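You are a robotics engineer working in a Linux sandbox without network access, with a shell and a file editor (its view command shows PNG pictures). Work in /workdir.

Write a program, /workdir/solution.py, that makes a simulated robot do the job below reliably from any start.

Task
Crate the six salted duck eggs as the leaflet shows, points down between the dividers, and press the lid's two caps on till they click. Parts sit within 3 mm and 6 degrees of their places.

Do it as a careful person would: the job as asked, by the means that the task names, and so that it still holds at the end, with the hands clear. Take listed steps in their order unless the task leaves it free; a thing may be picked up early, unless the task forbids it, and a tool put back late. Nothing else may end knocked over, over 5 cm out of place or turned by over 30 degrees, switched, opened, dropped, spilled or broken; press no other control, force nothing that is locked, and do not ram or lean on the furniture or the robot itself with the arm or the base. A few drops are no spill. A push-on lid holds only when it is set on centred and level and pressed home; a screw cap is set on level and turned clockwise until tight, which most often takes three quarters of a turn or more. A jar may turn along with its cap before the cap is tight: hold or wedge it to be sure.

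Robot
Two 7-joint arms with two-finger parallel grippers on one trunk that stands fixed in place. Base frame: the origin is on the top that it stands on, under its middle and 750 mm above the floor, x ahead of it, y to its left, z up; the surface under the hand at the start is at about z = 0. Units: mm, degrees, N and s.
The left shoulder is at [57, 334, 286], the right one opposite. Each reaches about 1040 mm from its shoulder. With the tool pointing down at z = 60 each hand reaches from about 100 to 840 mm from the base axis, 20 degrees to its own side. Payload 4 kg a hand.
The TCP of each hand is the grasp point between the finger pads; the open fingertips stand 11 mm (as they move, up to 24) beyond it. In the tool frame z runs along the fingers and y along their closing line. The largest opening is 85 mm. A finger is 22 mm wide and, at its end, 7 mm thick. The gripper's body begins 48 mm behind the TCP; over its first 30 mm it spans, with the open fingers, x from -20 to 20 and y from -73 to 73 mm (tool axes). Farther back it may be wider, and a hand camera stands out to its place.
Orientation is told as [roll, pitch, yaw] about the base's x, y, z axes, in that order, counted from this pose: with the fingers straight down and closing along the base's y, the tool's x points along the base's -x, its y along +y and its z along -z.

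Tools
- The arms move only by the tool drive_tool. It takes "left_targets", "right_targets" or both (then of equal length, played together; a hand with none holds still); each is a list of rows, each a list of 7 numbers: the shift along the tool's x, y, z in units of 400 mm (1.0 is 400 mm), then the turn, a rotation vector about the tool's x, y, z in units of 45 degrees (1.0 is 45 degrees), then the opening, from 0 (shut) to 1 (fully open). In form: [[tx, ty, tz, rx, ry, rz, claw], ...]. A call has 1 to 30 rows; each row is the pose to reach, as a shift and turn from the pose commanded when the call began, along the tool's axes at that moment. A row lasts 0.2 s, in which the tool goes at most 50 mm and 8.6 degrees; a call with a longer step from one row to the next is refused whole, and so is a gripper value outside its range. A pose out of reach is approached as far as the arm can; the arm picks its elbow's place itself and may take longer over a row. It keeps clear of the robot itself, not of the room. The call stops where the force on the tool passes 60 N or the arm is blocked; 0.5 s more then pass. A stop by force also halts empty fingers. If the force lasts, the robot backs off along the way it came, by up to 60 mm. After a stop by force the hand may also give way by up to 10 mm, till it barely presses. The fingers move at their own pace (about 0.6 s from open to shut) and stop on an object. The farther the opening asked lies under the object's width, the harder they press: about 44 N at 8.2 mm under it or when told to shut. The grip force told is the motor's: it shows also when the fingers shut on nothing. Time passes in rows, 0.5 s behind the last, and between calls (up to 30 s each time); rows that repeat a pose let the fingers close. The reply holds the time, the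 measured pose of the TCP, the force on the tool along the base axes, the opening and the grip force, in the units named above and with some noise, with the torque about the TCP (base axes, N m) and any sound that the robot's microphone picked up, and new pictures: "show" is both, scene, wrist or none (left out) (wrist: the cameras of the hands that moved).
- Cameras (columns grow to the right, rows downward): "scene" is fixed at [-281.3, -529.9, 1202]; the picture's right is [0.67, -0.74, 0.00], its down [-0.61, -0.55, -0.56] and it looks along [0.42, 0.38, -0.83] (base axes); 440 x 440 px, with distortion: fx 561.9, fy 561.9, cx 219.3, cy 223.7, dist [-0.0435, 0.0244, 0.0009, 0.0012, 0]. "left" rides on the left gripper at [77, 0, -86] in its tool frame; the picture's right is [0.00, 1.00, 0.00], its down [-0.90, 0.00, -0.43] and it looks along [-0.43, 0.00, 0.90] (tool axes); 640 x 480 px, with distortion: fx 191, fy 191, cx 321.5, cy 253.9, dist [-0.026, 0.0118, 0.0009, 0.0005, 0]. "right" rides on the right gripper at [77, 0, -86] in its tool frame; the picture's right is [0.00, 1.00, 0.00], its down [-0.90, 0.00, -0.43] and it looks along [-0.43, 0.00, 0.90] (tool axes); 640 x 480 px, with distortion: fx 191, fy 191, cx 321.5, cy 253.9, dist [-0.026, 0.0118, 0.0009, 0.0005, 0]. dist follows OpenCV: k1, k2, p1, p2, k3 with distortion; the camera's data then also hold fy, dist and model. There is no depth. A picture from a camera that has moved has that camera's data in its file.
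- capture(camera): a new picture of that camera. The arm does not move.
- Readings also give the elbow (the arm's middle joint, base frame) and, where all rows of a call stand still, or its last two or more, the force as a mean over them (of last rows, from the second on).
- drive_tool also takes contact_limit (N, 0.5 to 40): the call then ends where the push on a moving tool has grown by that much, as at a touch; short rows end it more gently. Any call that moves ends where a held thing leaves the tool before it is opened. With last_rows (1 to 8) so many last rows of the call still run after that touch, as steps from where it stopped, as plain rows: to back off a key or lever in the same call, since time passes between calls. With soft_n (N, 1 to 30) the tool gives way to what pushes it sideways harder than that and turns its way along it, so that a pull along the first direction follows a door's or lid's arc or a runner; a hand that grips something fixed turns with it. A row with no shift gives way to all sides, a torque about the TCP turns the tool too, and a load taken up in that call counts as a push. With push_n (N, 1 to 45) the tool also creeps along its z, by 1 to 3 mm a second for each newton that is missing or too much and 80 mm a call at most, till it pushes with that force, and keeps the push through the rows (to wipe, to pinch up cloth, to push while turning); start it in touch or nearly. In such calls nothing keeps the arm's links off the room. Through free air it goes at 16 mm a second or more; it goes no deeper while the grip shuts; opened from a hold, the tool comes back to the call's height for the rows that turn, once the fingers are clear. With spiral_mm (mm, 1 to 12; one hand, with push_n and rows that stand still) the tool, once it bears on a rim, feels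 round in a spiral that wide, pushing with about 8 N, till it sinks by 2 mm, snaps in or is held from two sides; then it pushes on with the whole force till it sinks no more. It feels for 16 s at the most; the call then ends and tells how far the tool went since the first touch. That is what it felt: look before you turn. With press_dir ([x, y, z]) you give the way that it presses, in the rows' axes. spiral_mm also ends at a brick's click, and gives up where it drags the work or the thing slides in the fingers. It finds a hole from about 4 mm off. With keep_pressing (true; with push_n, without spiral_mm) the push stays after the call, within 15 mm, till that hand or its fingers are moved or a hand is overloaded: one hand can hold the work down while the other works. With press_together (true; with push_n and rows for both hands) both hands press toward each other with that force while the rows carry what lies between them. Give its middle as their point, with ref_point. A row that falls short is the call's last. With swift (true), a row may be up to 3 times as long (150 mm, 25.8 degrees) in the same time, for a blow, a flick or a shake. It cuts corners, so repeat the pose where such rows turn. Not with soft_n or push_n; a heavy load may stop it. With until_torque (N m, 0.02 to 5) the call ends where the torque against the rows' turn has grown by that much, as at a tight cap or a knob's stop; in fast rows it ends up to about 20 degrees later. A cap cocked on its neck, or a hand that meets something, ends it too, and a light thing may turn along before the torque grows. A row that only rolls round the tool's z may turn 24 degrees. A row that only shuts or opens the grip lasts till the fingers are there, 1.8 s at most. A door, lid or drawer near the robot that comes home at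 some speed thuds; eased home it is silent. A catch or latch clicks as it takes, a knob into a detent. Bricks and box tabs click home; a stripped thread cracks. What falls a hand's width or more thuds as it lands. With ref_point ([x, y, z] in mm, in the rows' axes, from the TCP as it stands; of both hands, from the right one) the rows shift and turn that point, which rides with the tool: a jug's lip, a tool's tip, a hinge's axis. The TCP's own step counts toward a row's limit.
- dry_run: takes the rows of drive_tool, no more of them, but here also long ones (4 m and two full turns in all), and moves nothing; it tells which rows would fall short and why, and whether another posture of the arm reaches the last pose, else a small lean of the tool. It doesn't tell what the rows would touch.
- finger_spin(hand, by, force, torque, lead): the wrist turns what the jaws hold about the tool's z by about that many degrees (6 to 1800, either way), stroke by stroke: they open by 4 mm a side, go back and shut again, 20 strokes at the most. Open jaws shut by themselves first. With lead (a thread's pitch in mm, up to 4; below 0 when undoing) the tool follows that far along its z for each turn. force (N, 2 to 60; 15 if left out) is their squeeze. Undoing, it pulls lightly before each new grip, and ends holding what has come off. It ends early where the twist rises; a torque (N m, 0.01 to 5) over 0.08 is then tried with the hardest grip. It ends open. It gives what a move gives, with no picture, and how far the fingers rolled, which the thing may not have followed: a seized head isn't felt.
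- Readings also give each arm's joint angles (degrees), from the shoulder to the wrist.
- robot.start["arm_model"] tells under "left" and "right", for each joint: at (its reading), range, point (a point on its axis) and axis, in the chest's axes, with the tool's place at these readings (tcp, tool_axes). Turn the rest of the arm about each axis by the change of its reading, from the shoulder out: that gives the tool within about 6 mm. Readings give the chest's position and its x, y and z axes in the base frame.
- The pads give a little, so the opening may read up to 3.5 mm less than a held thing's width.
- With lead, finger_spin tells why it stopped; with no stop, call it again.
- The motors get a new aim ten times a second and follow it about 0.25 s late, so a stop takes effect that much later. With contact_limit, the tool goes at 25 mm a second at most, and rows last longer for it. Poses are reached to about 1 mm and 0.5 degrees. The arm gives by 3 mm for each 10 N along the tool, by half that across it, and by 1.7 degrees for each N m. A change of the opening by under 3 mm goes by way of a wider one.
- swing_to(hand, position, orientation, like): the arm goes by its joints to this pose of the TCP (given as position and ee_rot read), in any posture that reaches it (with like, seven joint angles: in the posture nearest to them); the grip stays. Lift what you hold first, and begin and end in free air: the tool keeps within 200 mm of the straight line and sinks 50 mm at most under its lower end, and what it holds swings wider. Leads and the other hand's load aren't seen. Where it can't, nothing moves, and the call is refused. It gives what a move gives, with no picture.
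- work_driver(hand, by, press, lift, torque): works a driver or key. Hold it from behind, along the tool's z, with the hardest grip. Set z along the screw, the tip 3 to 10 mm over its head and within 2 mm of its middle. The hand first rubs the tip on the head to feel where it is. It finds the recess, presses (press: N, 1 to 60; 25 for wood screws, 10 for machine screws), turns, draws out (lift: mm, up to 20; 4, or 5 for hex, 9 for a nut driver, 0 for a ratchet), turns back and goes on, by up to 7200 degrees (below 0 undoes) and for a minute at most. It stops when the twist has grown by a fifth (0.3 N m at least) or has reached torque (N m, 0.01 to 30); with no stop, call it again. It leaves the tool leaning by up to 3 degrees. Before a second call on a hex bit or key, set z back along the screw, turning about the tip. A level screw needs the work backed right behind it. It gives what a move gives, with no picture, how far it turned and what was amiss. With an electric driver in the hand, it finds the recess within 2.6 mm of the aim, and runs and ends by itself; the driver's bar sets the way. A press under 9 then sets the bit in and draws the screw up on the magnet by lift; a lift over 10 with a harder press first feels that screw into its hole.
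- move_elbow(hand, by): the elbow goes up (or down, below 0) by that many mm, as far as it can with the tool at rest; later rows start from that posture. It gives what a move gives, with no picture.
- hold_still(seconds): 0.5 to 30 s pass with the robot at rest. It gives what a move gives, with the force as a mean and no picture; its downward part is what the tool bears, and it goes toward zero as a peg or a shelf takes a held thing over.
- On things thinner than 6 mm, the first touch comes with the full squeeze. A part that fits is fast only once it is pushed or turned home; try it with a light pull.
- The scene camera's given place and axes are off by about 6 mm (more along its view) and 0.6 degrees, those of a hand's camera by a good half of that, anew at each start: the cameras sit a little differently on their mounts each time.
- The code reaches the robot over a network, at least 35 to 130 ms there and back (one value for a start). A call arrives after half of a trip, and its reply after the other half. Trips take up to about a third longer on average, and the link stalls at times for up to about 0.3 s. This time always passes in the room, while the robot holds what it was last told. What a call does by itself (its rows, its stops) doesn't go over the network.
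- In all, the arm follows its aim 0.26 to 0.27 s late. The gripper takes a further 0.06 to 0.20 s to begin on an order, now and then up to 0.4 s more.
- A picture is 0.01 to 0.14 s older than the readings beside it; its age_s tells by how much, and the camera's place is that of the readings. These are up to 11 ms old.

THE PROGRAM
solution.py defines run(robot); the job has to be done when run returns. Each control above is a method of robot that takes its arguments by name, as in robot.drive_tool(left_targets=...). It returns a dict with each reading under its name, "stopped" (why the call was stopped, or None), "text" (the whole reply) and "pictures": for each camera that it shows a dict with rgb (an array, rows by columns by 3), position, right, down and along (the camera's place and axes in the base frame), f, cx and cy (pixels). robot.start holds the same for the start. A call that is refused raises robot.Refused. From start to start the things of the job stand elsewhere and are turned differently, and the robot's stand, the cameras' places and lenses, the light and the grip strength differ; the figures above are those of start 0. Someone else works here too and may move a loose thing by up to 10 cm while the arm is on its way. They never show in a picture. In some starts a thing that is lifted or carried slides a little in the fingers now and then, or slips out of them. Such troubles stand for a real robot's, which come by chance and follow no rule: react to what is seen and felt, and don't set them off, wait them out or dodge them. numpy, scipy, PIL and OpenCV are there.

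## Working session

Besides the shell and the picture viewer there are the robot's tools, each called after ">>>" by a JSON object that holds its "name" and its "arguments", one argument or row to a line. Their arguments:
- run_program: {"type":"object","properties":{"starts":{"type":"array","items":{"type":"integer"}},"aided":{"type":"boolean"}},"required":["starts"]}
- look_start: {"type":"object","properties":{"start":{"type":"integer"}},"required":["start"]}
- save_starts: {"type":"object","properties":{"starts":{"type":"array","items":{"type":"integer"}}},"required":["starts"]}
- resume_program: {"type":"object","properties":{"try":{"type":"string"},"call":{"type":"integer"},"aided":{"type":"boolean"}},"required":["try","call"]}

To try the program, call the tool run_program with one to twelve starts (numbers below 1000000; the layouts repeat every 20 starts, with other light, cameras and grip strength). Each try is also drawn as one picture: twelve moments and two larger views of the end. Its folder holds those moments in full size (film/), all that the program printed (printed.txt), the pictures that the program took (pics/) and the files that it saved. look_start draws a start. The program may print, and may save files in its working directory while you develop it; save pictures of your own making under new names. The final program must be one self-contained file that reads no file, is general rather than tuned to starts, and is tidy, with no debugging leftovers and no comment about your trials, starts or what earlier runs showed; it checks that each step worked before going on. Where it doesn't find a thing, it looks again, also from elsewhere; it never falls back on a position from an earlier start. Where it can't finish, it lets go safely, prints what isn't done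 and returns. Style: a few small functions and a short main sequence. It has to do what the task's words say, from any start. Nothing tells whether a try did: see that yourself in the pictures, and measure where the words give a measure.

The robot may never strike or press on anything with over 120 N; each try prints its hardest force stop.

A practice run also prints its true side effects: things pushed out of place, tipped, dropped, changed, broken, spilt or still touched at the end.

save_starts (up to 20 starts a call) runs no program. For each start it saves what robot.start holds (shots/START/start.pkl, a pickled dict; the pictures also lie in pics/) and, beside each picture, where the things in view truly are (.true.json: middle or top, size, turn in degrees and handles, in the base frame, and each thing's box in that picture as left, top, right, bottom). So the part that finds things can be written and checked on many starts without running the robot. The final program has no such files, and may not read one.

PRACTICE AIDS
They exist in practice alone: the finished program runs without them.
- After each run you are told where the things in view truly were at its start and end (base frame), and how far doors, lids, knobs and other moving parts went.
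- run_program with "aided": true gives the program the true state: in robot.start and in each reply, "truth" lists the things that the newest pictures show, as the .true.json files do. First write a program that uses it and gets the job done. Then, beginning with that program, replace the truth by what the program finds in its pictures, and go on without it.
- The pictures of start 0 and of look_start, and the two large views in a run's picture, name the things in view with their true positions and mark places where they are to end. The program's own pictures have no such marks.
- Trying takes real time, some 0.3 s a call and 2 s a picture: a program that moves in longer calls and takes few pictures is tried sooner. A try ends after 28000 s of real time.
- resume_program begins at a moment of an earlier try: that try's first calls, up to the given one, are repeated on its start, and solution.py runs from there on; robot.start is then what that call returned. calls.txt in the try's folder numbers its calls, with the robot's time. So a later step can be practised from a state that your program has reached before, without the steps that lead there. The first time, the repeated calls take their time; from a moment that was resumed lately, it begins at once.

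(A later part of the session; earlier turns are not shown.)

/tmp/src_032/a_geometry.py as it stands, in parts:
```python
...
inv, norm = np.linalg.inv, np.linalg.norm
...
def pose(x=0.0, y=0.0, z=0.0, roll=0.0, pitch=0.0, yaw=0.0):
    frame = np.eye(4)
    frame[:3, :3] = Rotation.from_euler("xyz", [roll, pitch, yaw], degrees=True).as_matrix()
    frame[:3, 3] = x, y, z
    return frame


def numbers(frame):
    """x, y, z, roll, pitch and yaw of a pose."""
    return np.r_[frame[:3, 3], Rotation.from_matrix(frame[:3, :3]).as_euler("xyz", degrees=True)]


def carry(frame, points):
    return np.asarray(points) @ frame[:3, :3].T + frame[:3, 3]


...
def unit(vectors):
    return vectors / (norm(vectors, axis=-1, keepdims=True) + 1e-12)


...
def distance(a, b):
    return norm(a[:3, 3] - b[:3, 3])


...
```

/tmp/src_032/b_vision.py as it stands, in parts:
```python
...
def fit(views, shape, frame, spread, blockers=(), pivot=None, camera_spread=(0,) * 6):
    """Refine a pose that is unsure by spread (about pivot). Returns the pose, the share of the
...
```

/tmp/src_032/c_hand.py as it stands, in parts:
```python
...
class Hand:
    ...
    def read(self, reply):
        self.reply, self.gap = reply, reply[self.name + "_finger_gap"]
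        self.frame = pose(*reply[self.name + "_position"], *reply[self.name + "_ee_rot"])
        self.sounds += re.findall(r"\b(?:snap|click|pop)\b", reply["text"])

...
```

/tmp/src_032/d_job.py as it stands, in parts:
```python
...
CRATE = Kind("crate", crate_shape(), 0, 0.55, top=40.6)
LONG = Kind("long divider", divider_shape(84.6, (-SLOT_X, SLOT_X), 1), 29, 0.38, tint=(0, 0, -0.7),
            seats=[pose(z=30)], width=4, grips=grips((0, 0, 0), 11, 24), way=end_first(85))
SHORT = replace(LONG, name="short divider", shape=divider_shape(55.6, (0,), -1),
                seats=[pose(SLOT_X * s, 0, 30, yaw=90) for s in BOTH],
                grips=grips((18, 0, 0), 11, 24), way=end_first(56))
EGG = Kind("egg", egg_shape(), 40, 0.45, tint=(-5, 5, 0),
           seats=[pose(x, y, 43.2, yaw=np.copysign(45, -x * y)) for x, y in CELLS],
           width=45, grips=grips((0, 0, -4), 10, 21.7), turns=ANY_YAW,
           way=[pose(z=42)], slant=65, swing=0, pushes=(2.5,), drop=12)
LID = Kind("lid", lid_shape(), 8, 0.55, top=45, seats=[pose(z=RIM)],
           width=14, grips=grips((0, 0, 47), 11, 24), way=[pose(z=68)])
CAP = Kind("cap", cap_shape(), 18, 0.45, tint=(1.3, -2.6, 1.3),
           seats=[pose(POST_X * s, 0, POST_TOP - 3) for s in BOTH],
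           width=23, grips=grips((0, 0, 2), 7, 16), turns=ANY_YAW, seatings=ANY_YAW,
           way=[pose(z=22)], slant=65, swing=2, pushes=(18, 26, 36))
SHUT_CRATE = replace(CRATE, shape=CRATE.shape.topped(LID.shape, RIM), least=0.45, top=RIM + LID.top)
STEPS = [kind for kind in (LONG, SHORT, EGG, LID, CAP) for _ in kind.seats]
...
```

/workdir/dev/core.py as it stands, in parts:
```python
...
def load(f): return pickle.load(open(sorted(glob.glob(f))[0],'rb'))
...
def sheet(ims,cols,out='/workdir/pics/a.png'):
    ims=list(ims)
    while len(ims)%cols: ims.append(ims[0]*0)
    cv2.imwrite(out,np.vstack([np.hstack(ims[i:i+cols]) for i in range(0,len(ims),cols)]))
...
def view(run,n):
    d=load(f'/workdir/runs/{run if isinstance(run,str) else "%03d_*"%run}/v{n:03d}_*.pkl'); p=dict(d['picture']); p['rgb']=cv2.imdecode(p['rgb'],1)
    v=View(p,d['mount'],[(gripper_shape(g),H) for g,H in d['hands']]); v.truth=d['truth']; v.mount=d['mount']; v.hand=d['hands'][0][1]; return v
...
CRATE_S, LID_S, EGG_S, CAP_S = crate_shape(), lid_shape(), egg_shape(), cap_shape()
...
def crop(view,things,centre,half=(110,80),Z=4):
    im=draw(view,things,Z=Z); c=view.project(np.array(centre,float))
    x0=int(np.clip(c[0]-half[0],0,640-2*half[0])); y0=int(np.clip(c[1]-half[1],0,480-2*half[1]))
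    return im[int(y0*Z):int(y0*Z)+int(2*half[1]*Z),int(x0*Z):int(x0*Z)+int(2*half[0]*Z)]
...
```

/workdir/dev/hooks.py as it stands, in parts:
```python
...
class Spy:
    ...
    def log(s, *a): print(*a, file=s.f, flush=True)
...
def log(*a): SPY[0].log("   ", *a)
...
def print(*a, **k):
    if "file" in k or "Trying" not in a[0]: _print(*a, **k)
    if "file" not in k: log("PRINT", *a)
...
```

```bash
cd /workdir; dev/S 33 | cut -c1-330
```

```text
033_start100 | j1 77 j4 140 j7 170 sw1 | j1 93 j4 140 j7 175 sw1 | tilts 10.3 0.8 11.4 1.5 3.0 1.7 1.6 2.7 | low l0:0.1 l0:0.4 r39:1.0 l0:10.6 l5:-0.0 l0:10.5 l6:-0.1 l5:11.0 l5:11.2 l20:9.4 l20:9.5 r0:0.3 l5:-1.0 r9:-0.9
   151 drive l 271.9  [396.1, 373.3, 97.3] [-0.1, 0.2, -180.0]  g 36.0 0.0 j [0, 23, 9, 124, -6, 32, 14] stopped in row 5 (left hand): the held thing left the tool
   @152 Trying again: the egg is not in the fingers
033_start101 | j1 88 j4 138 j7 156 sw2 | j1 81 j4 138 j7 169 sw1 | tilts 10.1 0.2 3.5 1.7 2.0 2.1 10.0 1.2 15.5 2.2 | low l0:0.5 l0:0.7 r30:-0.0 l0:10.6 l5:0.7 l0:10.3 l2:-0.4 l10:9.9 l15:10.6 l0:10.0 l5:0.6 l0:10.0 l6:0.4 r0:0.3 r8:-0.2 r0:-0.0
033_start102 | j1 70 j4 134 j7 88 sw1 | j1 59 j4 138 j7 138 sw1 | tilts 2.9 11.7 1.7 12.8 0.8 1.0 1.6 2.9 | low r5:0.1 l5:0.4 l0:0.7 l0:10.6 l0:10.2 l6:0.0 l0:10.5 l7:0.4 l0:10.2 r0:10.1 r5:9.9 r0:-0.6 r1:1.2 r6:-0.2
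   86 drive l 192.8  [251.2, -211.1, 94.1] [-0.1, -0.2, 89.9]  g 0.1 26.2 j [64, 47, -10, 74, 9, 58, 13] stopped in row 5 (left hand): the held thing left the tool
   @87 Trying again: the short divider is not in the fingers
033_start103 | j1 75 j4 138 j7 142 sw1 | j1 85 j4 137 j7 151 sw2 | tilts 0.5 1.3 9.0 2.0 3.3 11.9 1.3 1.7 | low r0:0.1 l0:0.9 r0:0.2 l0:10.4 l10:10.6 l0:10.1 l4:0.0 l15:9.7 l0:10.7 l6:0.6 l0:9.6 r0:-0.5 l0:-0.2
   326 drive r 603.9  [295.0, 7.7, 174.6] [0.0, 4.9, -119.9]  g 14.0 0.0 j [65, 19, 13, 110, -7, 46, 12] heard: thud stopped in row 15 (right hand): the held thing left the tool
   @326 Trying again: the right hand was stopped on its way
   @358 Trying again: the cap is not where it was expected
   @363 Trying again: the cap is not where it was expected
   @368 Trying again: the cap is not where it was expected
   @386 Trying again: no cap lies where it can be picked up
   @390 Trying again: the right hand was stopped on its way
   @394 Trying again: the right hand was stopped on its way
   @398 Trying again: the right hand was stopped on its way
   @415 Trying again: no cap lies where it can be picked up
   @420 Trying again: the right hand was stopped on its way
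   @424 Trying again: the right hand was stopped on its way
   @428 Trying again: the right hand was stopped on its way
   @445 Trying again: no cap lies where it can be picked up
   @449 Trying again: the right hand was stopped on its way
   @453 Trying again: the right hand was stopped on its way
   @457 Trying again: the right hand was stopped on its way
   @474 Trying again: no cap lies where it can be picked up
   @478 Trying again: the right hand was stopped on its way
   @482 Trying again: the right hand was stopped on its way
   @486 Trying again: the right hand was stopped on its way
   @503 Trying again: no cap lies where it can be picked up
   @507 Trying again: the right hand was stopped on its way
   @511 Trying again: the right hand was stopped on its way
   @515 Trying again: the right hand was stopped on its way
   @532 Stopped: no cap lies where it can be picked up. Not done: cap
033_start104 | j1 71 j4 135 j7 87 sw1 | j1 77 j4 138 j7 170 sw1 | tilts 12.5 2.2 14.0 1.6 13.3 3.7 0.4 8.2 0.3 4.9 1.3 15.9 3.7 0.3 | low l0:0.9 r40:0.6 l2:0.4 l0:10.6 l6:-0.8 l0:10.8 l6:-0.6 l0:10.8 l6:-0.0 l2:-0.3 l0:10.0 l4:-0.2 r10:10.3 r3:-0.3 r0:10.2 r6:0.9 r2:0.4 r0:1.1 r3:-1.0 r15:-0.7
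   @112 Trying again: the egg is not in the fingers
033_start105 | j1 87 j4 140 j7 172 sw1 | j1 119 j4 139 j7 172 sw8 | tilts 1.8 0.7 0.8 3.2 4.2 0.4 2.5 | low r0:1.4 l0:0.5 r0:0.6 l0:10.3 l5:10.3 l10:10.8 l20:10.1 l0:10.0 l2:-0.1 l10:11.1 !r0:56.8 r0:1.1 r11:-1.9 !r15:-11.0 r8:0.1
   @288 Trying again: the lid did not go home
   @358 Trying again: the cap did not go home
   @370 Trying again: the cap is not where it was expected
   @381 Trying again: the cap is not where it was expected
   @494 Trying again: the cap is not where it was expected
   500 drive r 1046.2  [281.6, 151.6, 238.3] [127.4, 17.6, 27.3]  g 22.5 37.0 j [-3, 107, -60, 107, 108, -56, 78] stops so far: 1, the hardest at 66 N stopped in row 14 (right hand): the force on the tool passed its limit at 66 N (th
   @500 Trying again: the right hand was stopped on its way
   507 drive r 1069.6  [304.7, -12.1, 240.7] [47.5, 5.2, 121.2]  g 22.5 36.9 j [39, 52, -17, 57, 0, 117, -117] right : row 17 (row 17: joint 6 at its end ; short by 5.0 mm and 2.0 degrees) stops so far: 1, the hardest at 66 N
   @507 Trying again: the right hand was stopped on its way
   513 drive r 1087.5  [305.6, -14.5, 241.9] [47.4, 5.0, 121.7]  g 22.5 37.1 j [39, 52, -16, 57, 0, 117, -115] right : row 17 (row 17: joint 6 at its end ; short by 9.0 mm and 4.0 degrees) stops so far: 1, the hardest at 66 N
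   @513 Trying again: the right hand was stopped on its way
   519 drive r 1105.5  [304.8, -12.1, 240.9] [47.5, 5.1, 121.6]  g 22.5 36.6 j [38, 52, -19, 57, 0, 117, -117] right : row 17 (row 17: joint 6 at its end ; short by 5.0 mm and 2.0 degrees) stops so far: 1, the hardest at 66 N
   @553 Trying again: the right hand was stopped on its way
033_start106 | j1 75 j4 139 j7 172 sw2 | j1 108 j4 141 j7 175 sw2 | tilts 11.4 2.6 22.1 15.7 2.6 11.3 2.3 5.2 0.9 11.3 2.6 1.5 | low l0:0.1 r30:1.4 r31:1.4 l5:11.9 l6:0.6 l0:11.1 l6:0.1 l6:0.1 l0:10.0 l6:0.7 r0:10.2 r3:0.1 l5:11.6 l6:0.9 l20:10.1 r0:0.2 r0:-0.4 r21:-1.9
   @374 Trying again: the cap is not where it was expected
033_start107 | j1 96 j4 137 j7 157 sw2 | j1 68 j4 138 j7 148 sw2 | tilts 11.8 0.6 11.1 0.8 6.0 0.9 11.7 1.9 10.3 0.5 8.9 1.5 | low r5:0.3 l5:0.5 l0:-0.3 l0:10.4 l6:-0.4 l0:10.8 l6:0.2 l10:11.5 l3:0.0 r5:10.4 r6:-0.6 l0:10.0 l5:-0.0 l0:11.4 l5:0.7 r0:0.3 r9:-0.3 r1:0.1
   @348 Trying again: the lid is not where it was expected
033_start108 | j1 69 j4 138 j7 159 sw1 | j1 106 j4 138 j7 173 sw1 | tilts 11.4 0.6 2.4 14.8 1.3 0.9 1.7 9.1 1.5 | low l0:0.5 l0:0.8 r40:0.7 l0:9.6 l6:1.6 l0:10.3 r0:10.7 r7:0.3 l0:11.8 l15:10.3 l0:9.3 l5:0.5 r0:-0.6 r5:0.6 l9:-0.7
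   @304 Trying again: the lid is not where it was expected
033_start109 | j1 87 j4 137 j7 162 sw2 | j1 107 j4 140 j7 169 sw1 | tilts 12.2 2.7 10.3 1.0 11.3 0.8 2.5 10.1 1.7 1.0 | low l0:0.1 r30:0.7 !l4:28.7 l9:-0.4 l0:10.5 l6:0.4 l0:10.1 l5:0.2 l0:9.4 l6:-0.5 l0:9.9 r0:11.6 r5:-0.0 l15:10.6 r0:0.2 r4:-0.6 r15:-1.0
   @95 Trying again: the short divider did not go home
033_start110 | j1 79 j4 139 j7 175 sw1 | j1 116 j4 140 j7 175 sw3 | tilts 0.9 6.1 0.8 0.9 0.5 10.5 1.1 1.1 | low l0:-0.6 r20:0.9 r40:0.0 l0:10.3 l0:10.2 l3:0.6 l5:10.5 l5:9.9 r0:10.1 r5:0.1 l20:11.2 r0:0.6 r15:-1.8 r25:0.7
033_start111 | j1 80 j4 140 j7 170 sw2 | j1 127 j4 142 j7 175 sw3 | tilts 14.9 0.7 0.6 11.8 1.4 7.2 1.0 3.2 1.1 | low l0:0.3 l0:-0.7 r35:3.4 l5:10.4 l6:-0.3 l0:10.5 l0:11.3 l6:1.3 l5:9.9 l4:1.3 l20:10.7 r0:10.3 r0:1.1 l1:-0.2 r8:0.4
   @94 Trying again: the short divider is not where it was expected
   @105 Trying again: the short divider is not where it was expected
   @116 Trying again: the short divider is not where it was expected
   @141 Trying again: the short divider is not where it was expected
```

```bash
cd /workdir && X='fit 3' W=165 dev/L 033_start105 277 300; echo ......; X='fit 3' W=165 dev/L 033_start105 341 360
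```

```text
277 drive r 503.9  [386.8, -160.1, 79.3] [-0.1, 0.0, -89.6] F [0.3, -0.6, 0.8] g 13.8 28.0
278 drive r 505.5  [385.6, -160.5, 118.8] [-0.2, 0.1, -89.6] F [-0.4, -0.8, -0.8] g 13.8 27.7
279 drive l 507.1  [378.8, 423.9, 201.1] [0.0, 0.1, 180.0] F [-0.5, 0.5, -0.1] g 50.6 0.0
280 drive r 510.5  [289.0, 123.1, 189.2] [0.3, 0.3, -73.1] F [-0.2, -0.1, -1.4] g 13.8 28.4
281 drive r 511.3 cl6 [289.8, 124.1, 186.3] [-0.2, 0.0, -73.1] F [-0.5, -0.6, -1.3] g 13.8 28.1
282 drive l 515.3  [394.5, 289.3, 254.1] [16.9, 6.1, 116.1] F [-0.1, -0.5, 0.7] g 10.4 0.0
283 drive l 516.3  [393.0, 228.3, 213.7] [16.9, 6.0, 116.1] F [0.8, 0.0, 1.1] g 10.4 0.0
    fit 2 [220 130 101] [287.9 123.7   0.    0.    0.  -73.5] d [-0.7 -0.4  0.   0.   0.  -0.4] score 0.69
    fit 2 [220 130 101] [287.9 123.7   0.    0.    0.  -73.5] d [ 0.  0.  0.  0.  0. -0.] score 0.69
    fit 2 [220 129  73] [289.7 123.4 115.2  -0.2  -0.3 -73.1] d [-0.1 -0.   0.2 -0.  -0.3  0. ] score 0.47
    held right [  0.6  -0.  -71.1  -0.   -0.3   0. ]
286 drive r 517.7  [287.8, 123.7, 179.8] [0.3, 0.3, -73.7] F [0.4, -0.3, -2.0] g 13.8 28.2
287 drive r 519.9 cl8 [287.1, 125.1, 168.9] [0.4, 0.0, -73.5] F [1.0, -0.5, 1.2] g 13.8 28.1 row 8 (right hand): TOUCH
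    lowered !r0:56.8
288 drive r 520.9  [287.8, 124.3, 184.8] [0.3, 0.3, -73.7] F [-0.1, -1.3, -1.7] g 13.8 27.9
    PRINT Trying again: the lid did not go home
289 drive l 523.9  [378.2, 425.8, 200.1] [0.1, 0.3, -179.7] F [-0.1, 0.4, -0.6] g 10.4 0.0
290 drive r 527.8  [380.8, -331.6, 198.7] [0.1, 0.0, 179.9] F [-0.4, 0.1, -1.8] g 13.8 27.7
291 drive l 530.8  [299.7, 38.8, 227.8] [-0.1, -11.9, -179.8] F [-0.8, 0.1, -0.7] g 10.4 0.1
    fit 1 [220 130 101] [287.8 124.    0.    0.    0.  -73.6] d [ 1.  -0.   0.   0.   0.  -1.1] score 0.65
    fit 1 [220 130 101] [281.  146.7   0.    0.    0.  -73.5] d [-1.3  1.5  0.   0.   0.  -1. ] score 0.39
    fit 1 [220 130 101] [294.6 100.7   0.    0.    0.  -73.5] d [ 1.6 -0.9  0.   0.   0.  -1. ] score 0.37
    fit 1 [220 130 101] [ 248.7 -128.1    0.     0.     0.   -90. ] d [-4.4  1.2  0.   0.   0.   0. ] score 0.22
293 drive l 534.9  [378.7, 424.5, 201.9] [-0.2, -0.1, -179.8] F [0.8, 0.3, 0.6] g 10.4 0.1
294 drive r 539.0  [286.4, 124.1, 189.8] [0.0, 0.4, -73.7] F [-0.3, 0.1, -2.4] g 13.8 27.5
295 drive r 539.8 cl6 [287.2, 124.4, 184.5] [-0.1, 0.3, -73.3] F [-0.6, 0.4, -1.5] g 13.8 28.3
296 drive l 543.4  [393.1, 289.6, 255.4] [16.9, 5.9, 116.0] F [-0.3, 0.0, -0.3] g 10.4 0.0
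297 drive l 544.4  [393.5, 229.6, 214.8] [17.0, 6.0, 116.0] F [0.1, -0.6, 1.3] g 10.4 0.0
    fit 2 [220 130 101] [287.7 124.1   0.    0.    0.  -73.7] d [-0.1 -0.1  0.   0.   0.  -0.1] score 0.68
    fit 2 [220 130 101] [287.7 124.1   0.    0.    0.  -73.7] d [-0.  0.  0.  0.  0.  0.] score 0.68
    fit 2 [220 129  73] [287.  124.7 114.3  -0.1   0.2 -73.3] d [-0.6  0.   1.  -0.   0.2  0. ] score 0.51
    held right [  0.1   0.  -70.2  -0.   -0.1   0. ]
300 drive r 545.9  [287.4, 125.0, 179.5] [0.0, 0.4, -73.3] F [-0.9, 0.7, -1.3] g 13.8 28.2
......
341 drive r 624.8 cl4 [242.1, -248.9, 37.4] [0.1, 15.1, -15.0] F [0.5, 0.6, 0.0] g 36.5 0.0
    fit 1 [23 23 18] [ 238.5 -248.1   18.     0.     0.   -15. ] d [0.3 0.3 0.  0.  0.  0. ] score 0.71
343 drive r 626.9  [242.2, -248.9, 37.5] [0.1, 15.1, -15.0] F [-0.2, -0.1, -1.3] g 22.7 37.0
344 drive r 628.3  [241.5, -248.8, 77.6] [0.1, 15.1, -15.0] F [0.3, -0.4, -0.4] g 22.7 37.7
345 drive l 630.3  [379.0, 516.4, 200.6] [0.5, 0.0, -179.9] F [0.2, 0.1, -0.5] g 10.4 0.0
346 drive r 634.0  [260.3, 216.3, 174.1] [0.2, 14.9, -103.4] F [1.0, -0.3, -0.5] g 22.7 37.0
347 drive r 636.0 cl6 [259.1, 215.2, 144.3] [0.1, 15.0, -103.3] F [0.0, 0.2, 0.5] g 22.7 37.6
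348 drive l 638.2  [209.2, 457.7, 254.8] [16.9, 6.4, 175.9] F [-0.8, 0.5, -0.7] g 10.4 0.1
349 drive l 639.9  [211.0, 399.2, 215.3] [16.9, 6.2, 175.9] F [0.2, -0.3, 1.1] g 10.4 0.0
    fit 2 [220 130 111] [286.8 125.4   0.    0.    0.  -73.6] d [-0.4 -1.   0.   0.   0.  -0.3] score 0.61
    fit 2 [220 130 111] [286.8 125.4   0.    0.    0.  -73.6] d [ 0.  0.  0.  0.  0. -0.] score 0.64
    fit 2 [23 23 18] [ 258.4  212.1  120.     0.1   -0.3 -103.3] d [ 6.9 -0.  -4.8 -0.  -0.3 -0. ] score 0.31
    held right [  9.4  -0.  -22.7  -0.  -15.3  -0. ]
352 drive r 641.3  [259.3, 221.6, 144.1] [-0.3, 15.2, -103.9] F [0.4, -0.1, -0.2] g 22.7 37.6
353 drive r 643.5 cl8 [260.2, 223.7, 130.4] [-0.4, 15.3, -104.0] F [-1.2, -0.6, 7.1] g 22.7 37.2
354 drive r 644.2  [260.1, 223.8, 130.3] [0.0, 15.4, -103.3] F [-0.5, -1.4, 7.8] g 22.7 37.6
355 drive r 649.0 cl18 [260.9, 226.2, 114.7] [0.0, 16.1, -103.3] F [-1.1, 5.2, 11.8] g 22.6 36.4
356 drive r 651.8 cl26 [261.6, 228.7, 111.7] [0.3, 16.7, -103.5] F [-2.3, 1.7, 25.5] g 22.6 36.4
357 drive r 655.4 cl36 [261.6, 228.9, 111.4] [0.5, 17.0, -103.8] F [-4.8, -4.7, 45.9] g 22.6 35.9
    lowered !r15:-11.0
358 drive r 656.8  [259.5, 223.7, 111.8] [0.1, 15.6, -103.4] F [-0.2, 2.1, 0.8] g 22.6 36.8
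    PRINT Trying again: the cap did not go home
359 drive l 659.6  [380.7, 523.8, 200.3] [0.0, 0.1, -179.9] F [-0.5, -0.3, 0.7] g 10.4 0.0
360 drive r 665.0  [381.0, -331.7, 205.7] [0.7, -0.2, 179.9] F [0.1, 0.9, 0.6] g 22.6 36.3
```

```bash
cd /workdir && grep -E "^(35[2-8]) " runs/033_start105/log.txt | cut -c1-300 | tail -3; grep -n -E "^35[5-9]|^36[0-1]" runs/033_start105/calls.txt; X='fit 3|220 130' W=165 dev/L 033_start105 364 394 | grep -v "drive l"; cat > dev/pv.py <<'EOF'
import sys,pickle,cv2,numpy as np,glob
ims=[]
for a in sys.argv[2:]:
    r,n=a.split(':') if ':' in a else (sys.argv[1],a); f=glob.glob(f'/workdir/runs/{r}/v{int(n):03d}_*.pkl')[0]
    im=cv2.imdecode(pickle.load(open(f,'rb'))['picture']['rgb'],1)[:,:,::-1]
    ims.append(cv2.resize(im,None,fx=1.2,fy=1.2,interpolation=cv2.INTER_CUBIC))
while len(ims)%2: ims.append(ims[0]*0)
cv2.imwrite('/tmp/pv.png',np.vstack([np.hstack(ims[i:i+2]) for i in range(0,len(ims),2)]))
EOF
python3 dev/pv.py 033_start105 350 351 369 370
```

```text
356 drive r 651.8 {'contact_limit': 26} [261.6, 228.7, 111.7] [0.3, 16.7, -103.5] F [-2.3, 1.7, 25.5] g 22.6 36.4 j [86, 41, 28, 91, -35, 38, 35]
357 drive r 655.4 {'contact_limit': 36} [261.6, 228.9, 111.4] [0.5, 17.0, -103.8] F [-4.8, -4.7, 45.9] g 22.6 35.9 j [87, 41, 29, 92, -36, 38, 35]
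358 drive r 656.8  [259.5, 223.7, 111.8] [0.1, 15.6, -103.4] F [-0.2, 2.1, 0.8] g 22.6 36.8 j [87, 41, 29, 91, -35, 39, 35]
355:355 649.0 s drive_tool
356:356 651.8 s drive_tool
357:357 655.4 s drive_tool
358:358 656.8 s drive_tool
359:359 659.6 s drive_tool
360:360 665.0 s drive_tool
361:361 668.9 s swing_to
365 drive r 680.7  [256.6, 212.0, 173.7] [-0.2, 15.2, -116.3] F [0.7, 1.1, 0.6] g 22.6 36.8
366 drive r 682.5 cl6 [256.3, 212.2, 150.2] [-0.3, 15.2, -116.3] F [-0.2, 0.1, -0.4] g 22.6 36.8
    fit 2 [23 23 18] [ 255.4  210.6  122.8   -0.3   -2.  -116.2] d [-1.3 -0.  -3.   0.  -1.9  0. ] score 0.24
    PRINT Trying again: the cap is not where it was expected
372 drive r 693.6  [379.9, -332.0, 198.1] [0.2, 0.0, -179.9] F [-0.2, 0.0, -0.1] g 22.6 36.6
376 drive r 705.8  [255.6, 212.5, 176.0] [0.1, 15.5, -116.2] F [0.2, -0.2, 0.8] g 22.6 36.6
377 drive r 707.6 cl6 [255.6, 212.6, 150.0] [0.0, 15.5, -116.3] F [-0.5, 0.1, 0.9] g 22.6 36.9
    fit 2 [23 23 18] [ 252.9  207.2  132.1    0.    -2.6 -116.3] d [ 3.   0.   6.5 -0.  -2.7 -0. ] score 0.20
    PRINT Trying again: the cap is not where it was expected
383 drive r 718.7  [381.1, -328.9, 202.0] [0.2, -0.3, 179.9] F [0.0, -0.1, -0.5] g 22.6 36.5
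387 drive r 731.7  [255.6, 215.1, 174.8] [-0.2, 15.3, -116.3] F [-0.2, 0.5, 0.0] g 22.6 36.0
388 drive r 734.2 cl6 [257.6, 210.7, 149.7] [-0.2, 15.4, -116.4] F [1.4, 0.1, 0.0] g 22.6 36.5
    fit 2 [23 23 18] [ 256.7  209.1  121.5   -0.2    0.  -116.3] d [-1.1  0.  -3.8 -0.  -0.   0. ] score 0.26
394 drive r 744.4  [236.1, -248.4, 190.7] [-0.1, 15.4, -14.8] F [0.3, 0.4, -0.1] g 22.6 36.3
```

View /tmp/pv.png

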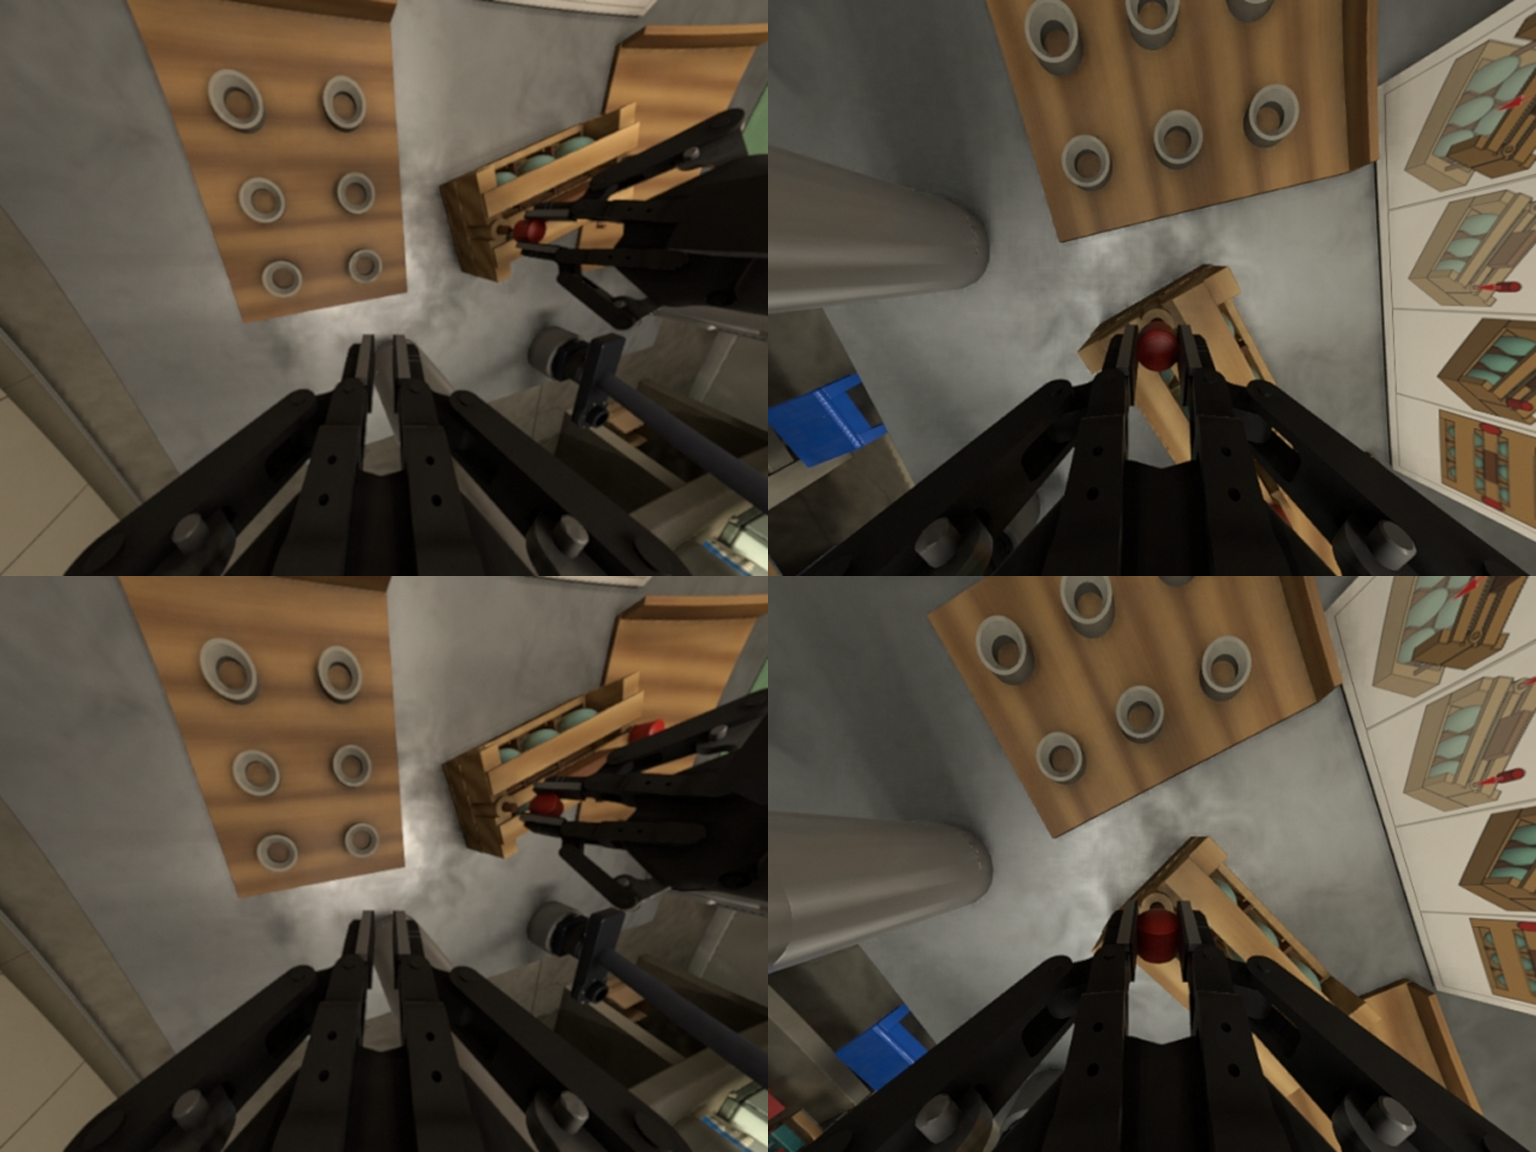

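```bash
cd /workdir && cat > dev/t14.py <<'EOF'
exec(open('/workdir/dev/core.py').read())
def inhand(pat,size='23 23 18'):
    "cases: run, view numbers, predicted pose, fitted pose, score, outcome"
    R=[]
    for f in sorted(glob.glob(f'/workdir/runs/{pat}/log.txt')):
        L=open(f).read().split('\n'); caps=[]
        for i,l in enumerate(L):
            if re.match(r'\d+ capture',l): caps.append(int(l.split()[0]))
            m=re.match(r'\s+fit 2 \[%s\] \[(.*)\] d \[(.*)\] score (.*)'%size,l)
            if m:
                F=pose(*map(float,m.group(1).split())); D=pose(*map(float,m.group(2).split()))
                if F[2,3]>110: R.append((f.split('/')[3],caps[-2:],F@inv(D),F,float(m.group(3)),next((x.split()[-1] for x in L[i:i+30] if 'lowered' in x or 'PRINT' in x),'')))
    return R
if __name__=='__main__':
    R=inhand('033_start105'); r=R[1]
    vs=[view(r[0],n) for n in r[1]]
    for v in vs: v.picture['rgb']=np.uint8(255*(v.picture['rgb']/255.)**0.55)
    sheet([crop(v,t,r[2][:3,3],(32,32),7) for v in vs for t in ([],[(CAP_S,r[2])],[(CAP_S,r[3])])],3,'/tmp/pv.png')
    R=inhand('0[23][2-5]_*')
    print(len(R),np.percentile([r[4] for r in R],[0,5,10,25,50,75]))
    for r in R:
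        d=numbers(inv(r[2])@r[3])
        if r[4]<0.45 or norm(d[:3])>2: print(r[0],r[1],d[[0,2,4]],r[4],r[5])
EOF
python3 dev/t14.py
```

```text
70 [0.2  0.32 0.38 0.44 0.5  0.58]
022_start8 [352, 353] [1.1 0.9 0. ] 0.39 r15:0.5
023_start11 [378, 379] [-0.8  4.   0.8] 0.61 l1:-0.9
023_start12 [398, 399] [-0.2  0.5 -0.2] 0.44 r0:0.2
023_start12 [424, 425] [-1.8  1.5  1. ] 0.41 
023_start17 [403, 404] [-2.4  2.4 -1.2] 0.41 
025_start17 [379, 380] [-0.9  0.1  1.6] 0.42 l1:-0.3
025_start45 [379, 380] [ 0.6 -0.3  1. ] 0.42 r9:-1.2
025_start46 [315, 316] [0.1 0.  0.1] 0.44 r20:-0.8
025_start56 [365, 366] [-0.1  0.  -1.3] 0.44 r16:-0.4
025_start58 [406, 407] [0.1 3.1 1.1] 0.6 r1:-0.2
032_start42 [616, 617] [ -1.1 -10.   -0.6] 0.44 r1:0.2
032_start43 [507, 508] [-0.2  1.   1.6] 0.38 r3:0.5
033_start102 [359, 360] [-0.9  0.6 -1.3] 0.42 r6:-0.2
033_start105 [324, 325] [ 2.7 -1.5 -1.3] 0.34 r11:-1.9
033_start105 [350, 351] [ 6.9 -4.8 -0.3] 0.31 !r15:-11.0
033_start105 [369, 370] [-1.3 -3.  -1.9] 0.24 expected
033_start105 [380, 381] [ 3.   6.5 -2.7] 0.2 expected
033_start105 [391, 392] [-1.1 -3.8  0. ] 0.26 
033_start105 [568, 569] [1.  0.3 2. ] 0.36 r8:0.1
033_start106 [388, 389] [0.2 0.2 0.3] 0.44 r0:-0.4
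033_start106 [415, 416] [ 1.1 -1.4 -0.8] 0.36 r21:-1.9
033_start109 [388, 389] [ 1.  -0.5  0.2] 0.43 r15:-1.0
033_start111 [425, 426] [-0.9  0.7  1.7] 0.42 r8:0.4
```

View /tmp/pv.png

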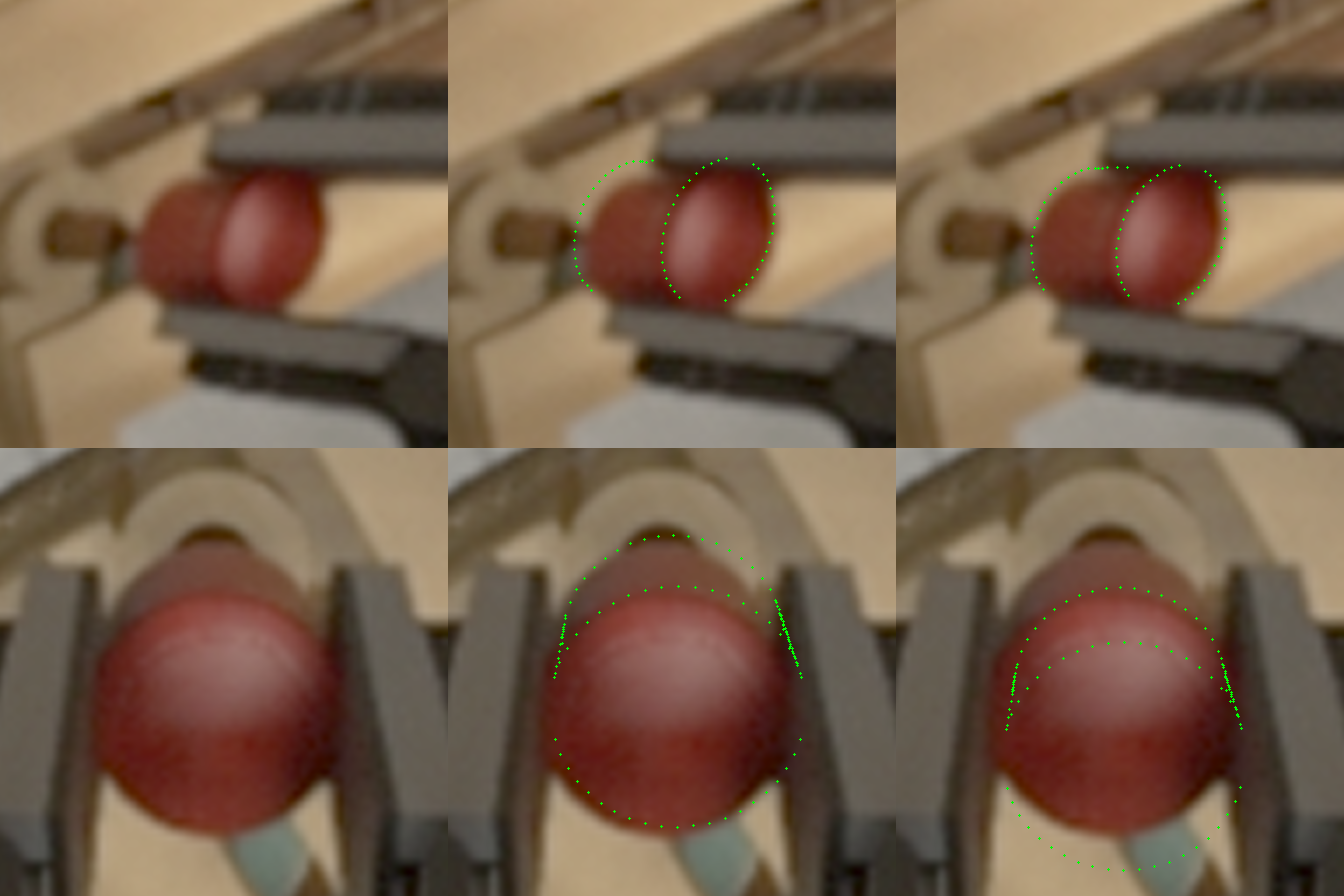

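```bash
cd /workdir && grep -m2 -h "fit 3" runs/033_*/log.txt | awk '{print $NF}' | tr '\n' ' '; echo; grep -m2 "fit 3" runs/033_start105/log.txt; cat dev/slips.py; cat > dev/t15.py <<'EOF'
exec(open('/workdir/dev/core.py').read())
import scipy
for run,ns in (('033_start105',(284,285,324,325,350,351)),('033_start106',(415,416))):
  for n in ns:
    v=view(run,n); print(n,numbers(v.mount))
EOF
python3 dev/t15.py; ls dev
```

```text
0.91 0.91 0.92 0.93 0.92 0.90 0.91 0.90 0.92 0.89 0.89 0.92 0.89 0.85 0.91 0.93 0.91 0.92 0.91 0.91 0.92 0.93 0.91 0.90 
    fit 3 [220 130 101] [290.8 124.7   0.    0.    0.  -73.2] d [-0. -0.  0.  0.  0.  0.] score 0.89
    fit 3 [220 130 101] [290.6 124.7   0.    0.    0.  -72.9] d [ 0.  0.  0.  0.  0. -0.] score 0.92
import sys,re,glob,numpy as np
for f in sorted(glob.glob(f'/workdir/runs/{sys.argv[1]}_*/log.txt')):
    prev=None; o=[]; z0=None; kind=''; last=None; was=False; k=0
    for l in open(f):
        if '=====' in l: kind=l.split()[1]
        m=re.match(r'(\d+) drive (.) \S+ (\{.*\})? ?(\[[^]]*\]).* g (\S+) (\S+)',l)
        if m:
            h=m.group(2)
            if (h=='l')!=(kind in('egg','salted')): continue
            z=eval(m.group(4))[2]; holds=float(m.group(5))>1.5 and float(m.group(6))>2; last=m; k+=1
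            if holds and not was: z0=z; k=0; prev=None; g0=float(m.group(5))
            if was and not holds and float(m.group(5))<g0: o.append('OUT %s@%s(call+%d,dz%.0f)'%(kind,m.group(1),k,z-z0))
            was=holds
        if 'INHAND' in l and was:
            v=np.array(re.search(r'\[(.*)\]',l).group(1).split(),float)
            if prev is not None and 'push_n' not in last.group(0) and np.linalg.norm(v-prev)>1.7 and z-z0>12: o.append('slide %s@%s(+%d) %.1f'%(kind,last.group(1),k,np.linalg.norm(v-prev)))
            prev=v
    if o: print(f.split('/')[3],'; '.join(o))
284 [ 1.69 -3.18 -2.24 -0.08 -0.12 -0.06]
285 [-2.59  2.79  2.32 -0.12  0.14  0.01]
324 [ 1.69 -3.18 -2.24 -0.08 -0.12 -0.06]
325 [-2.59  2.79  2.32 -0.12  0.14  0.01]
350 [ 1.69 -3.18 -2.24 -0.08 -0.12 -0.06]
351 [-2.59  2.79  2.32 -0.12  0.14  0.01]
415 [ 2.43 -0.14 -3.28  0.29 -0.11 -0.11]
416 [-0.8  -0.19  3.2  -0.31  0.36  0.11]
B
L
S
agree.py
ba.py
core.py
ed.py
geo.py
hooks.py
inhand.py
lib0.py
measure.py
measure2.py
mont.py
pv.py
scores.py
slips.py
t1.py
t10.py
t11.py
t12.py
t13.py
t14.py
t15.py
t2.py
t3.py
t4.py
t5.py
t6.py
t7.py
t8.py
t9.py
tri.py
x1.py
x2.py
x3.py
x_drop.py
x_round.py
x_slip.py
```

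```bash
cd /workdir && cat > dev/t15.py <<'EOF'
__name__='x'; exec(open('/workdir/dev/t14.py').read()); __name__='__main__'
from multiprocessing import Pool
def crate_at(run,n):
    L=open(f'/workdir/runs/{run}/log.txt').read().split('\n'); i=next(k for k,l in enumerate(L) if l.startswith(f'{n} capture'))
    m=next(m for l in L[i:] if (m:=re.match(r'\s+fit 2 \[220 130 1\d\d\] \[(.*)\] d',l))); return pose(*map(float,m.group(1).split()))
def job(r):
    vs=[view(r[0],n) for n in r[1]]; vs.sort(key=lambda v:distance(v.hand,r[2])); C=crate_at(r[0],r[1][1]); out=[]
    for al in (0,1):
        if al:
            for v in vs: fit([v],SHUT_CRATE.shape,C,(0,)*6,[(CAP_S,r[2])]+[(EGG_S,C@s) for s in EGG.seats],camera_spread=(0.4,0.4,0.4,0.1,0.1,0.1))
        for v in vs:
            P=v.camera.copy(); d=unit(r[2][:3,3]-P[:3,3]); a=unit(np.cross((0,0,1),d)); P[:3,:3]=np.c_[a,np.cross(d,a),d]; P[:3,3]=r[2][:3,3]
            F,s,_=fit([v],CAP_S,r[2],(1.5,1.5,0,0,0,0),pivot=P); out+=[*carry(inv(P),F[:3,3])[:2],s]
    return out
R=inhand('033_*')
with Pool(2) as p: O=np.array(p.map(job,R))
for r,o in zip(R,O): print(r[0][-3:],r[1][0],o[:3],o[3:6],'|',o[6:8],o[9:11],r[5])
EOF
python3 dev/t15.py
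```

```text
100 332 [-0.24 -0.03  0.54] [ 0.35 -0.09  0.71] | [ 0.21 -0.18] [ 0.3  -0.03] l5:-1.0
100 358 [ 0.44 -0.49  0.61] [ 0.42 -0.27  0.64] | [ 0.47 -0.49] [ 0.36 -0.33] r9:-0.9
101 355 [0.05 0.23 0.53] [-0.6   0.8   0.57] | [0.31 0.3 ] [-0.66  0.49] r8:-0.2
101 381 [0.04 0.05 0.61] [0.16 0.48 0.61] | [0.11 0.1 ] [0.21 0.32] r0:-0.0
102 333 [1.04 0.76 0.54] [0.31 1.84 0.53] | [0.97 0.97] [0.62 1.55] r1:1.2
102 359 [ 0.64 -0.46  0.48] [0.41 0.17 0.55] | [ 0.55 -0.33] [ 0.67 -0.06] r6:-0.2
103 341 [-0.16 -0.21  0.51] [ 0.02 -0.05  0.57] | [-0.14 -0.12] [-0.17  0.09] l0:-0.2
104 410 [-0.83  0.91  0.49] [-0.62  0.67  0.71] | [-0.72  0.71] [-0.84  0.61] r3:-1.0
104 436 [-0.44 -0.82  0.41] [0.31 0.   0.65] | [-0.02 -0.93] [ 0.06 -0.13] r15:-0.7
105 324 [-1.59  0.47  0.53] [-1.82  1.1   0.6 ] | [-1.38  0.53] [-1.57  0.7 ] r11:-1.9
105 350 [-1.57  0.97  0.63] [-1.13  1.14  0.47] | [-1.85  1.11] [-1.11  0.94] !r15:-11.0
105 369 [-1.56  1.92  0.32] [-0.49 -3.09  0.19] | [ 3.05 -1.45] [-0.17 -3.39] expected
105 380 [-2.02  1.46  0.33] [-0.28 -2.84  0.19] | [-2.04  1.84] [-0.06 -3.24] expected
105 391 [ 2.95 -1.98  0.28] [ 4.13 -1.59  0.19] | [ 2.96 -1.76] [ 4.52 -1.43] 
105 568 [-1.03  0.94  0.44] [-0.69  1.59  0.48] | [-0.98  1.06] [-0.66  1.2 ] r8:0.1
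106 388 [0.17 0.62 0.42] [1.08 0.93 0.49] | [-0.01  0.22] [0.44 0.7 ] r0:-0.4
106 415 [0.87 0.25 0.42] [ 1.5  -0.13  0.6 ] | [0.84 0.38] [ 1.38 -0.31] r21:-1.9
107 388 [ 0.59 -0.26  0.61] [0.4  0.44 0.72] | [ 0.92 -0.19] [ 0.36 -0.02] r9:-0.3
107 414 [-0.02  0.42  0.62] [0.31 1.27 0.68] | [0.02 0.38] [0.19 0.73] r1:0.1
108 344 [ 0.26 -1.05  0.51] [0.92 0.24 0.59] | [ 0.3 -0.9] [ 1.14 -0.03] r5:0.6
108 370 [-0.52 -0.35  0.69] [-0.19 -0.06  0.73] | [-0.51 -0.56] [-0.29 -0.22] l9:-0.7
109 362 [0.41 0.27 0.55] [1.6  0.63 0.66] | [ 0.74 -0.02] [1.   0.27] r4:-0.6
109 388 [ 0.3  -0.25  0.55] [1.34 0.4  0.82] | [1.06 0.18] [1.16 0.44] r15:-1.0
110 329 [0.78 0.09 0.59] [ 1.17 -0.03  0.79] | [0.08 0.28] [ 0.98 -0.26] r15:-1.8
110 355 [0.71 0.13 0.67] [0.39 0.75 0.72] | [0.57 0.11] [0.46 0.55] r25:0.7
111 399 [ 0.31 -0.44  0.61] [-0.55  0.03  0.65] | [-0.1  -0.15] [-0.35  0.2 ] l1:-0.2
111 425 [ 0.79 -0.53  0.56] [1.65 0.06 0.64] | [ 0.97 -0.48] [0.92 0.1 ] r8:0.4
```

```bash
cd /workdir && cat > dev/t16.py <<'EOF'
exec(open('/workdir/dev/core.py').read())
from multiprocessing import Pool
def cases(pat):
    R=[]
    for f in sorted(glob.glob(f'/workdir/runs/{pat}/log.txt')):
        L=open(f).read().split('\n'); caps=[]; k=-1
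        for i,l in enumerate(L):
            if '=====' in l: k+=1
            if re.match(r'\d+ capture',l): caps.append(int(l.split()[0]))
            if l.startswith('    held') and 'fit 2' in L[i-1]:
                m=re.match(r'\s+fit 2 \[.*?\] \[(.*)\] d \[(.*)\] score (.*)',L[i-1]); c=re.match(r'\s+fit 2 \[.*?\] \[(.*)\] d',L[i-2])
                F=pose(*map(float,m.group(1).split())); D=pose(*map(float,m.group(2).split()))
                R.append(dict(run=f.split('/')[3],ns=caps[-2:],k=k,pred=F@inv(D),fit=F,score=float(m.group(3)),crate=pose(*map(float,c.group(1).split())),hand=l.split()[1][0],out=next((x.split()[-1] for x in L[i:i+60] if 'lowered' in x),'')))
    return R
def prep(r):
    kind=STEPS[r['k']]; C=r['crate']; vs=[view(r['run'],n) for n in r['ns']]; vs.sort(key=lambda v:distance(v.hand,r['pred']))
    done=[(q.shape,C@s) for q in (LONG,SHORT,EGG) for s in q.seats][:r['k']]
    for v in vs: fit([v],(SHUT_CRATE if kind is CAP else CRATE).shape,C,(0,)*6,[(kind.shape,r['pred'])]+done,camera_spread=(0.4,0.4,0.4,0.1,0.1,0.1))
    return kind,vs
def job(r):
    kind,vs=prep(r); H=vs[0].hand; o=[]
    for V,sp in ((vs,(3,1,3,0,kind.swing,0)),(vs,(3,0,3,0,kind.swing,0))):
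        F,s,_=fit(V,kind.shape,r['pred'],sp,pivot=H@pose(z=-15)); o+=[*(carry(inv(H),F[:3,3])-carry(inv(H),r['pred'][:3,3])),s]
    return o
if __name__=='__main__':
    R=cases('033_*')
    with Pool(2) as p: O=np.array(p.map(job,R))
    pickle.dump((R,O),open('/tmp/t16.pkl','wb'))
    for run in sorted({r['run'] for r in R}):
        for h in 'lr':
            print(run[-3:],h,' '.join('%s%+.1f%s'%(STEPS[r['k']].name[:2],o[1],'!'*('!' in r['out'])) for r,o in zip(R,O) if r['run']==run and r['hand']==h))
    for kind in (LONG,SHORT,EGG,LID,CAP):
        M=O[[STEPS[r['k']] is kind for r in R]]; print(kind.name,'std',M.std(0),'score',M[:,[3,7]].mean(0),M[:,[3,7]].min(0))
EOF
time python3 dev/t16.py
```

```text
100 l lo-0.3 sh+0.1 eg+0.2 eg+0.2 eg-0.1 eg+0.0 eg-0.2 eg-0.3 ca+0.1
100 r sh+0.4 li+0.3 ca+0.4
101 l lo+0.1 sh+0.4 eg-0.2 eg+0.1 eg-0.1 eg-0.2 eg+0.0 eg+0.4
101 r sh-0.5 li+0.3 ca+0.2 ca+0.1
102 l sh+0.6 sh+0.3 eg-0.0 eg+0.1 eg-0.3 eg+0.3
102 r lo+0.8 eg-0.2 eg+0.2 li+0.7 ca+1.0 ca+0.5
103 l sh-0.5 eg-0.4 eg-0.3 eg-0.4 eg+0.3 eg+0.1 eg+0.3 ca-0.1
103 r lo+0.2 sh+0.1 li+0.7
104 l lo+0.4 sh+0.4 eg+0.1 eg+0.2 eg-0.3 eg+1.5
104 r sh+0.3 eg+0.0 eg+0.2 li+0.4 ca-0.6 ca-0.0
105 l sh+0.3 eg+0.2 eg+0.2 eg+0.0 eg+0.1 eg+0.6 eg+0.1
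105 r lo-1.1 sh-0.4 li-1.2! li-1.0 ca-1.4 ca-1.7! ca-0.9
106 l lo-0.2 eg+0.2 eg-0.6 eg+1.1 eg+0.7 eg-0.4
106 r sh+0.1 sh+0.1 eg-0.6 li-0.3 ca+0.2 ca+0.8
107 l sh+0.0 sh+0.6 eg-0.0 eg-0.6 eg-0.3 eg-0.6 eg-1.2
107 r lo+0.1 eg+0.2 li+0.6 ca+0.8 ca+0.2
108 l lo-0.4 sh-0.1 eg-0.1 eg-0.2 eg+0.0 eg-0.3 eg-0.4 ca-0.4
108 r sh+0.0 eg+0.2 li+0.7 ca+0.4
109 l lo-0.0 sh+1.4! sh+0.4 eg-0.3 eg+0.2 eg+0.1 eg+0.4 eg-0.6
109 r sh+0.3 eg+0.4 li-0.0 ca+0.8 ca+1.1
110 l lo+0.5 eg-0.6 eg+0.4 eg+0.2 eg+0.4 eg-0.2
110 r sh+0.3 sh+0.2 eg+0.6 li+0.6 ca+0.8 ca+0.6
111 l lo-0.2 sh+1.0 eg+0.3 eg+0.4 eg-0.1 eg+0.7 eg-0.0 ca-0.1
111 r sh+1.4 eg+0.3 li+0.2 ca+1.0
long divider std [0.4  0.47 0.6  0.04 0.41 0.   0.88 0.07] score [0.61 0.57] [0.55 0.42]
short divider std [1.1  0.47 1.15 0.04 1.15 0.   1.26 0.08] score [0.63 0.58] [0.56 0.36]
egg std [0.71 0.41 0.5  0.08 0.78 0.   0.62 0.09] score [0.68 0.64] [0.44 0.4 ]
lid std [0.4  0.61 1.08 0.04 0.43 0.   1.13 0.08] score [0.72 0.63] [0.63 0.47]
cap std [0.59 0.73 0.41 0.07 1.44 0.   0.75 0.1 ] score [0.58 0.5 ] [0.43 0.29]
real	0m38.075s
user	1m14.252s
sys	0m0.834s
```

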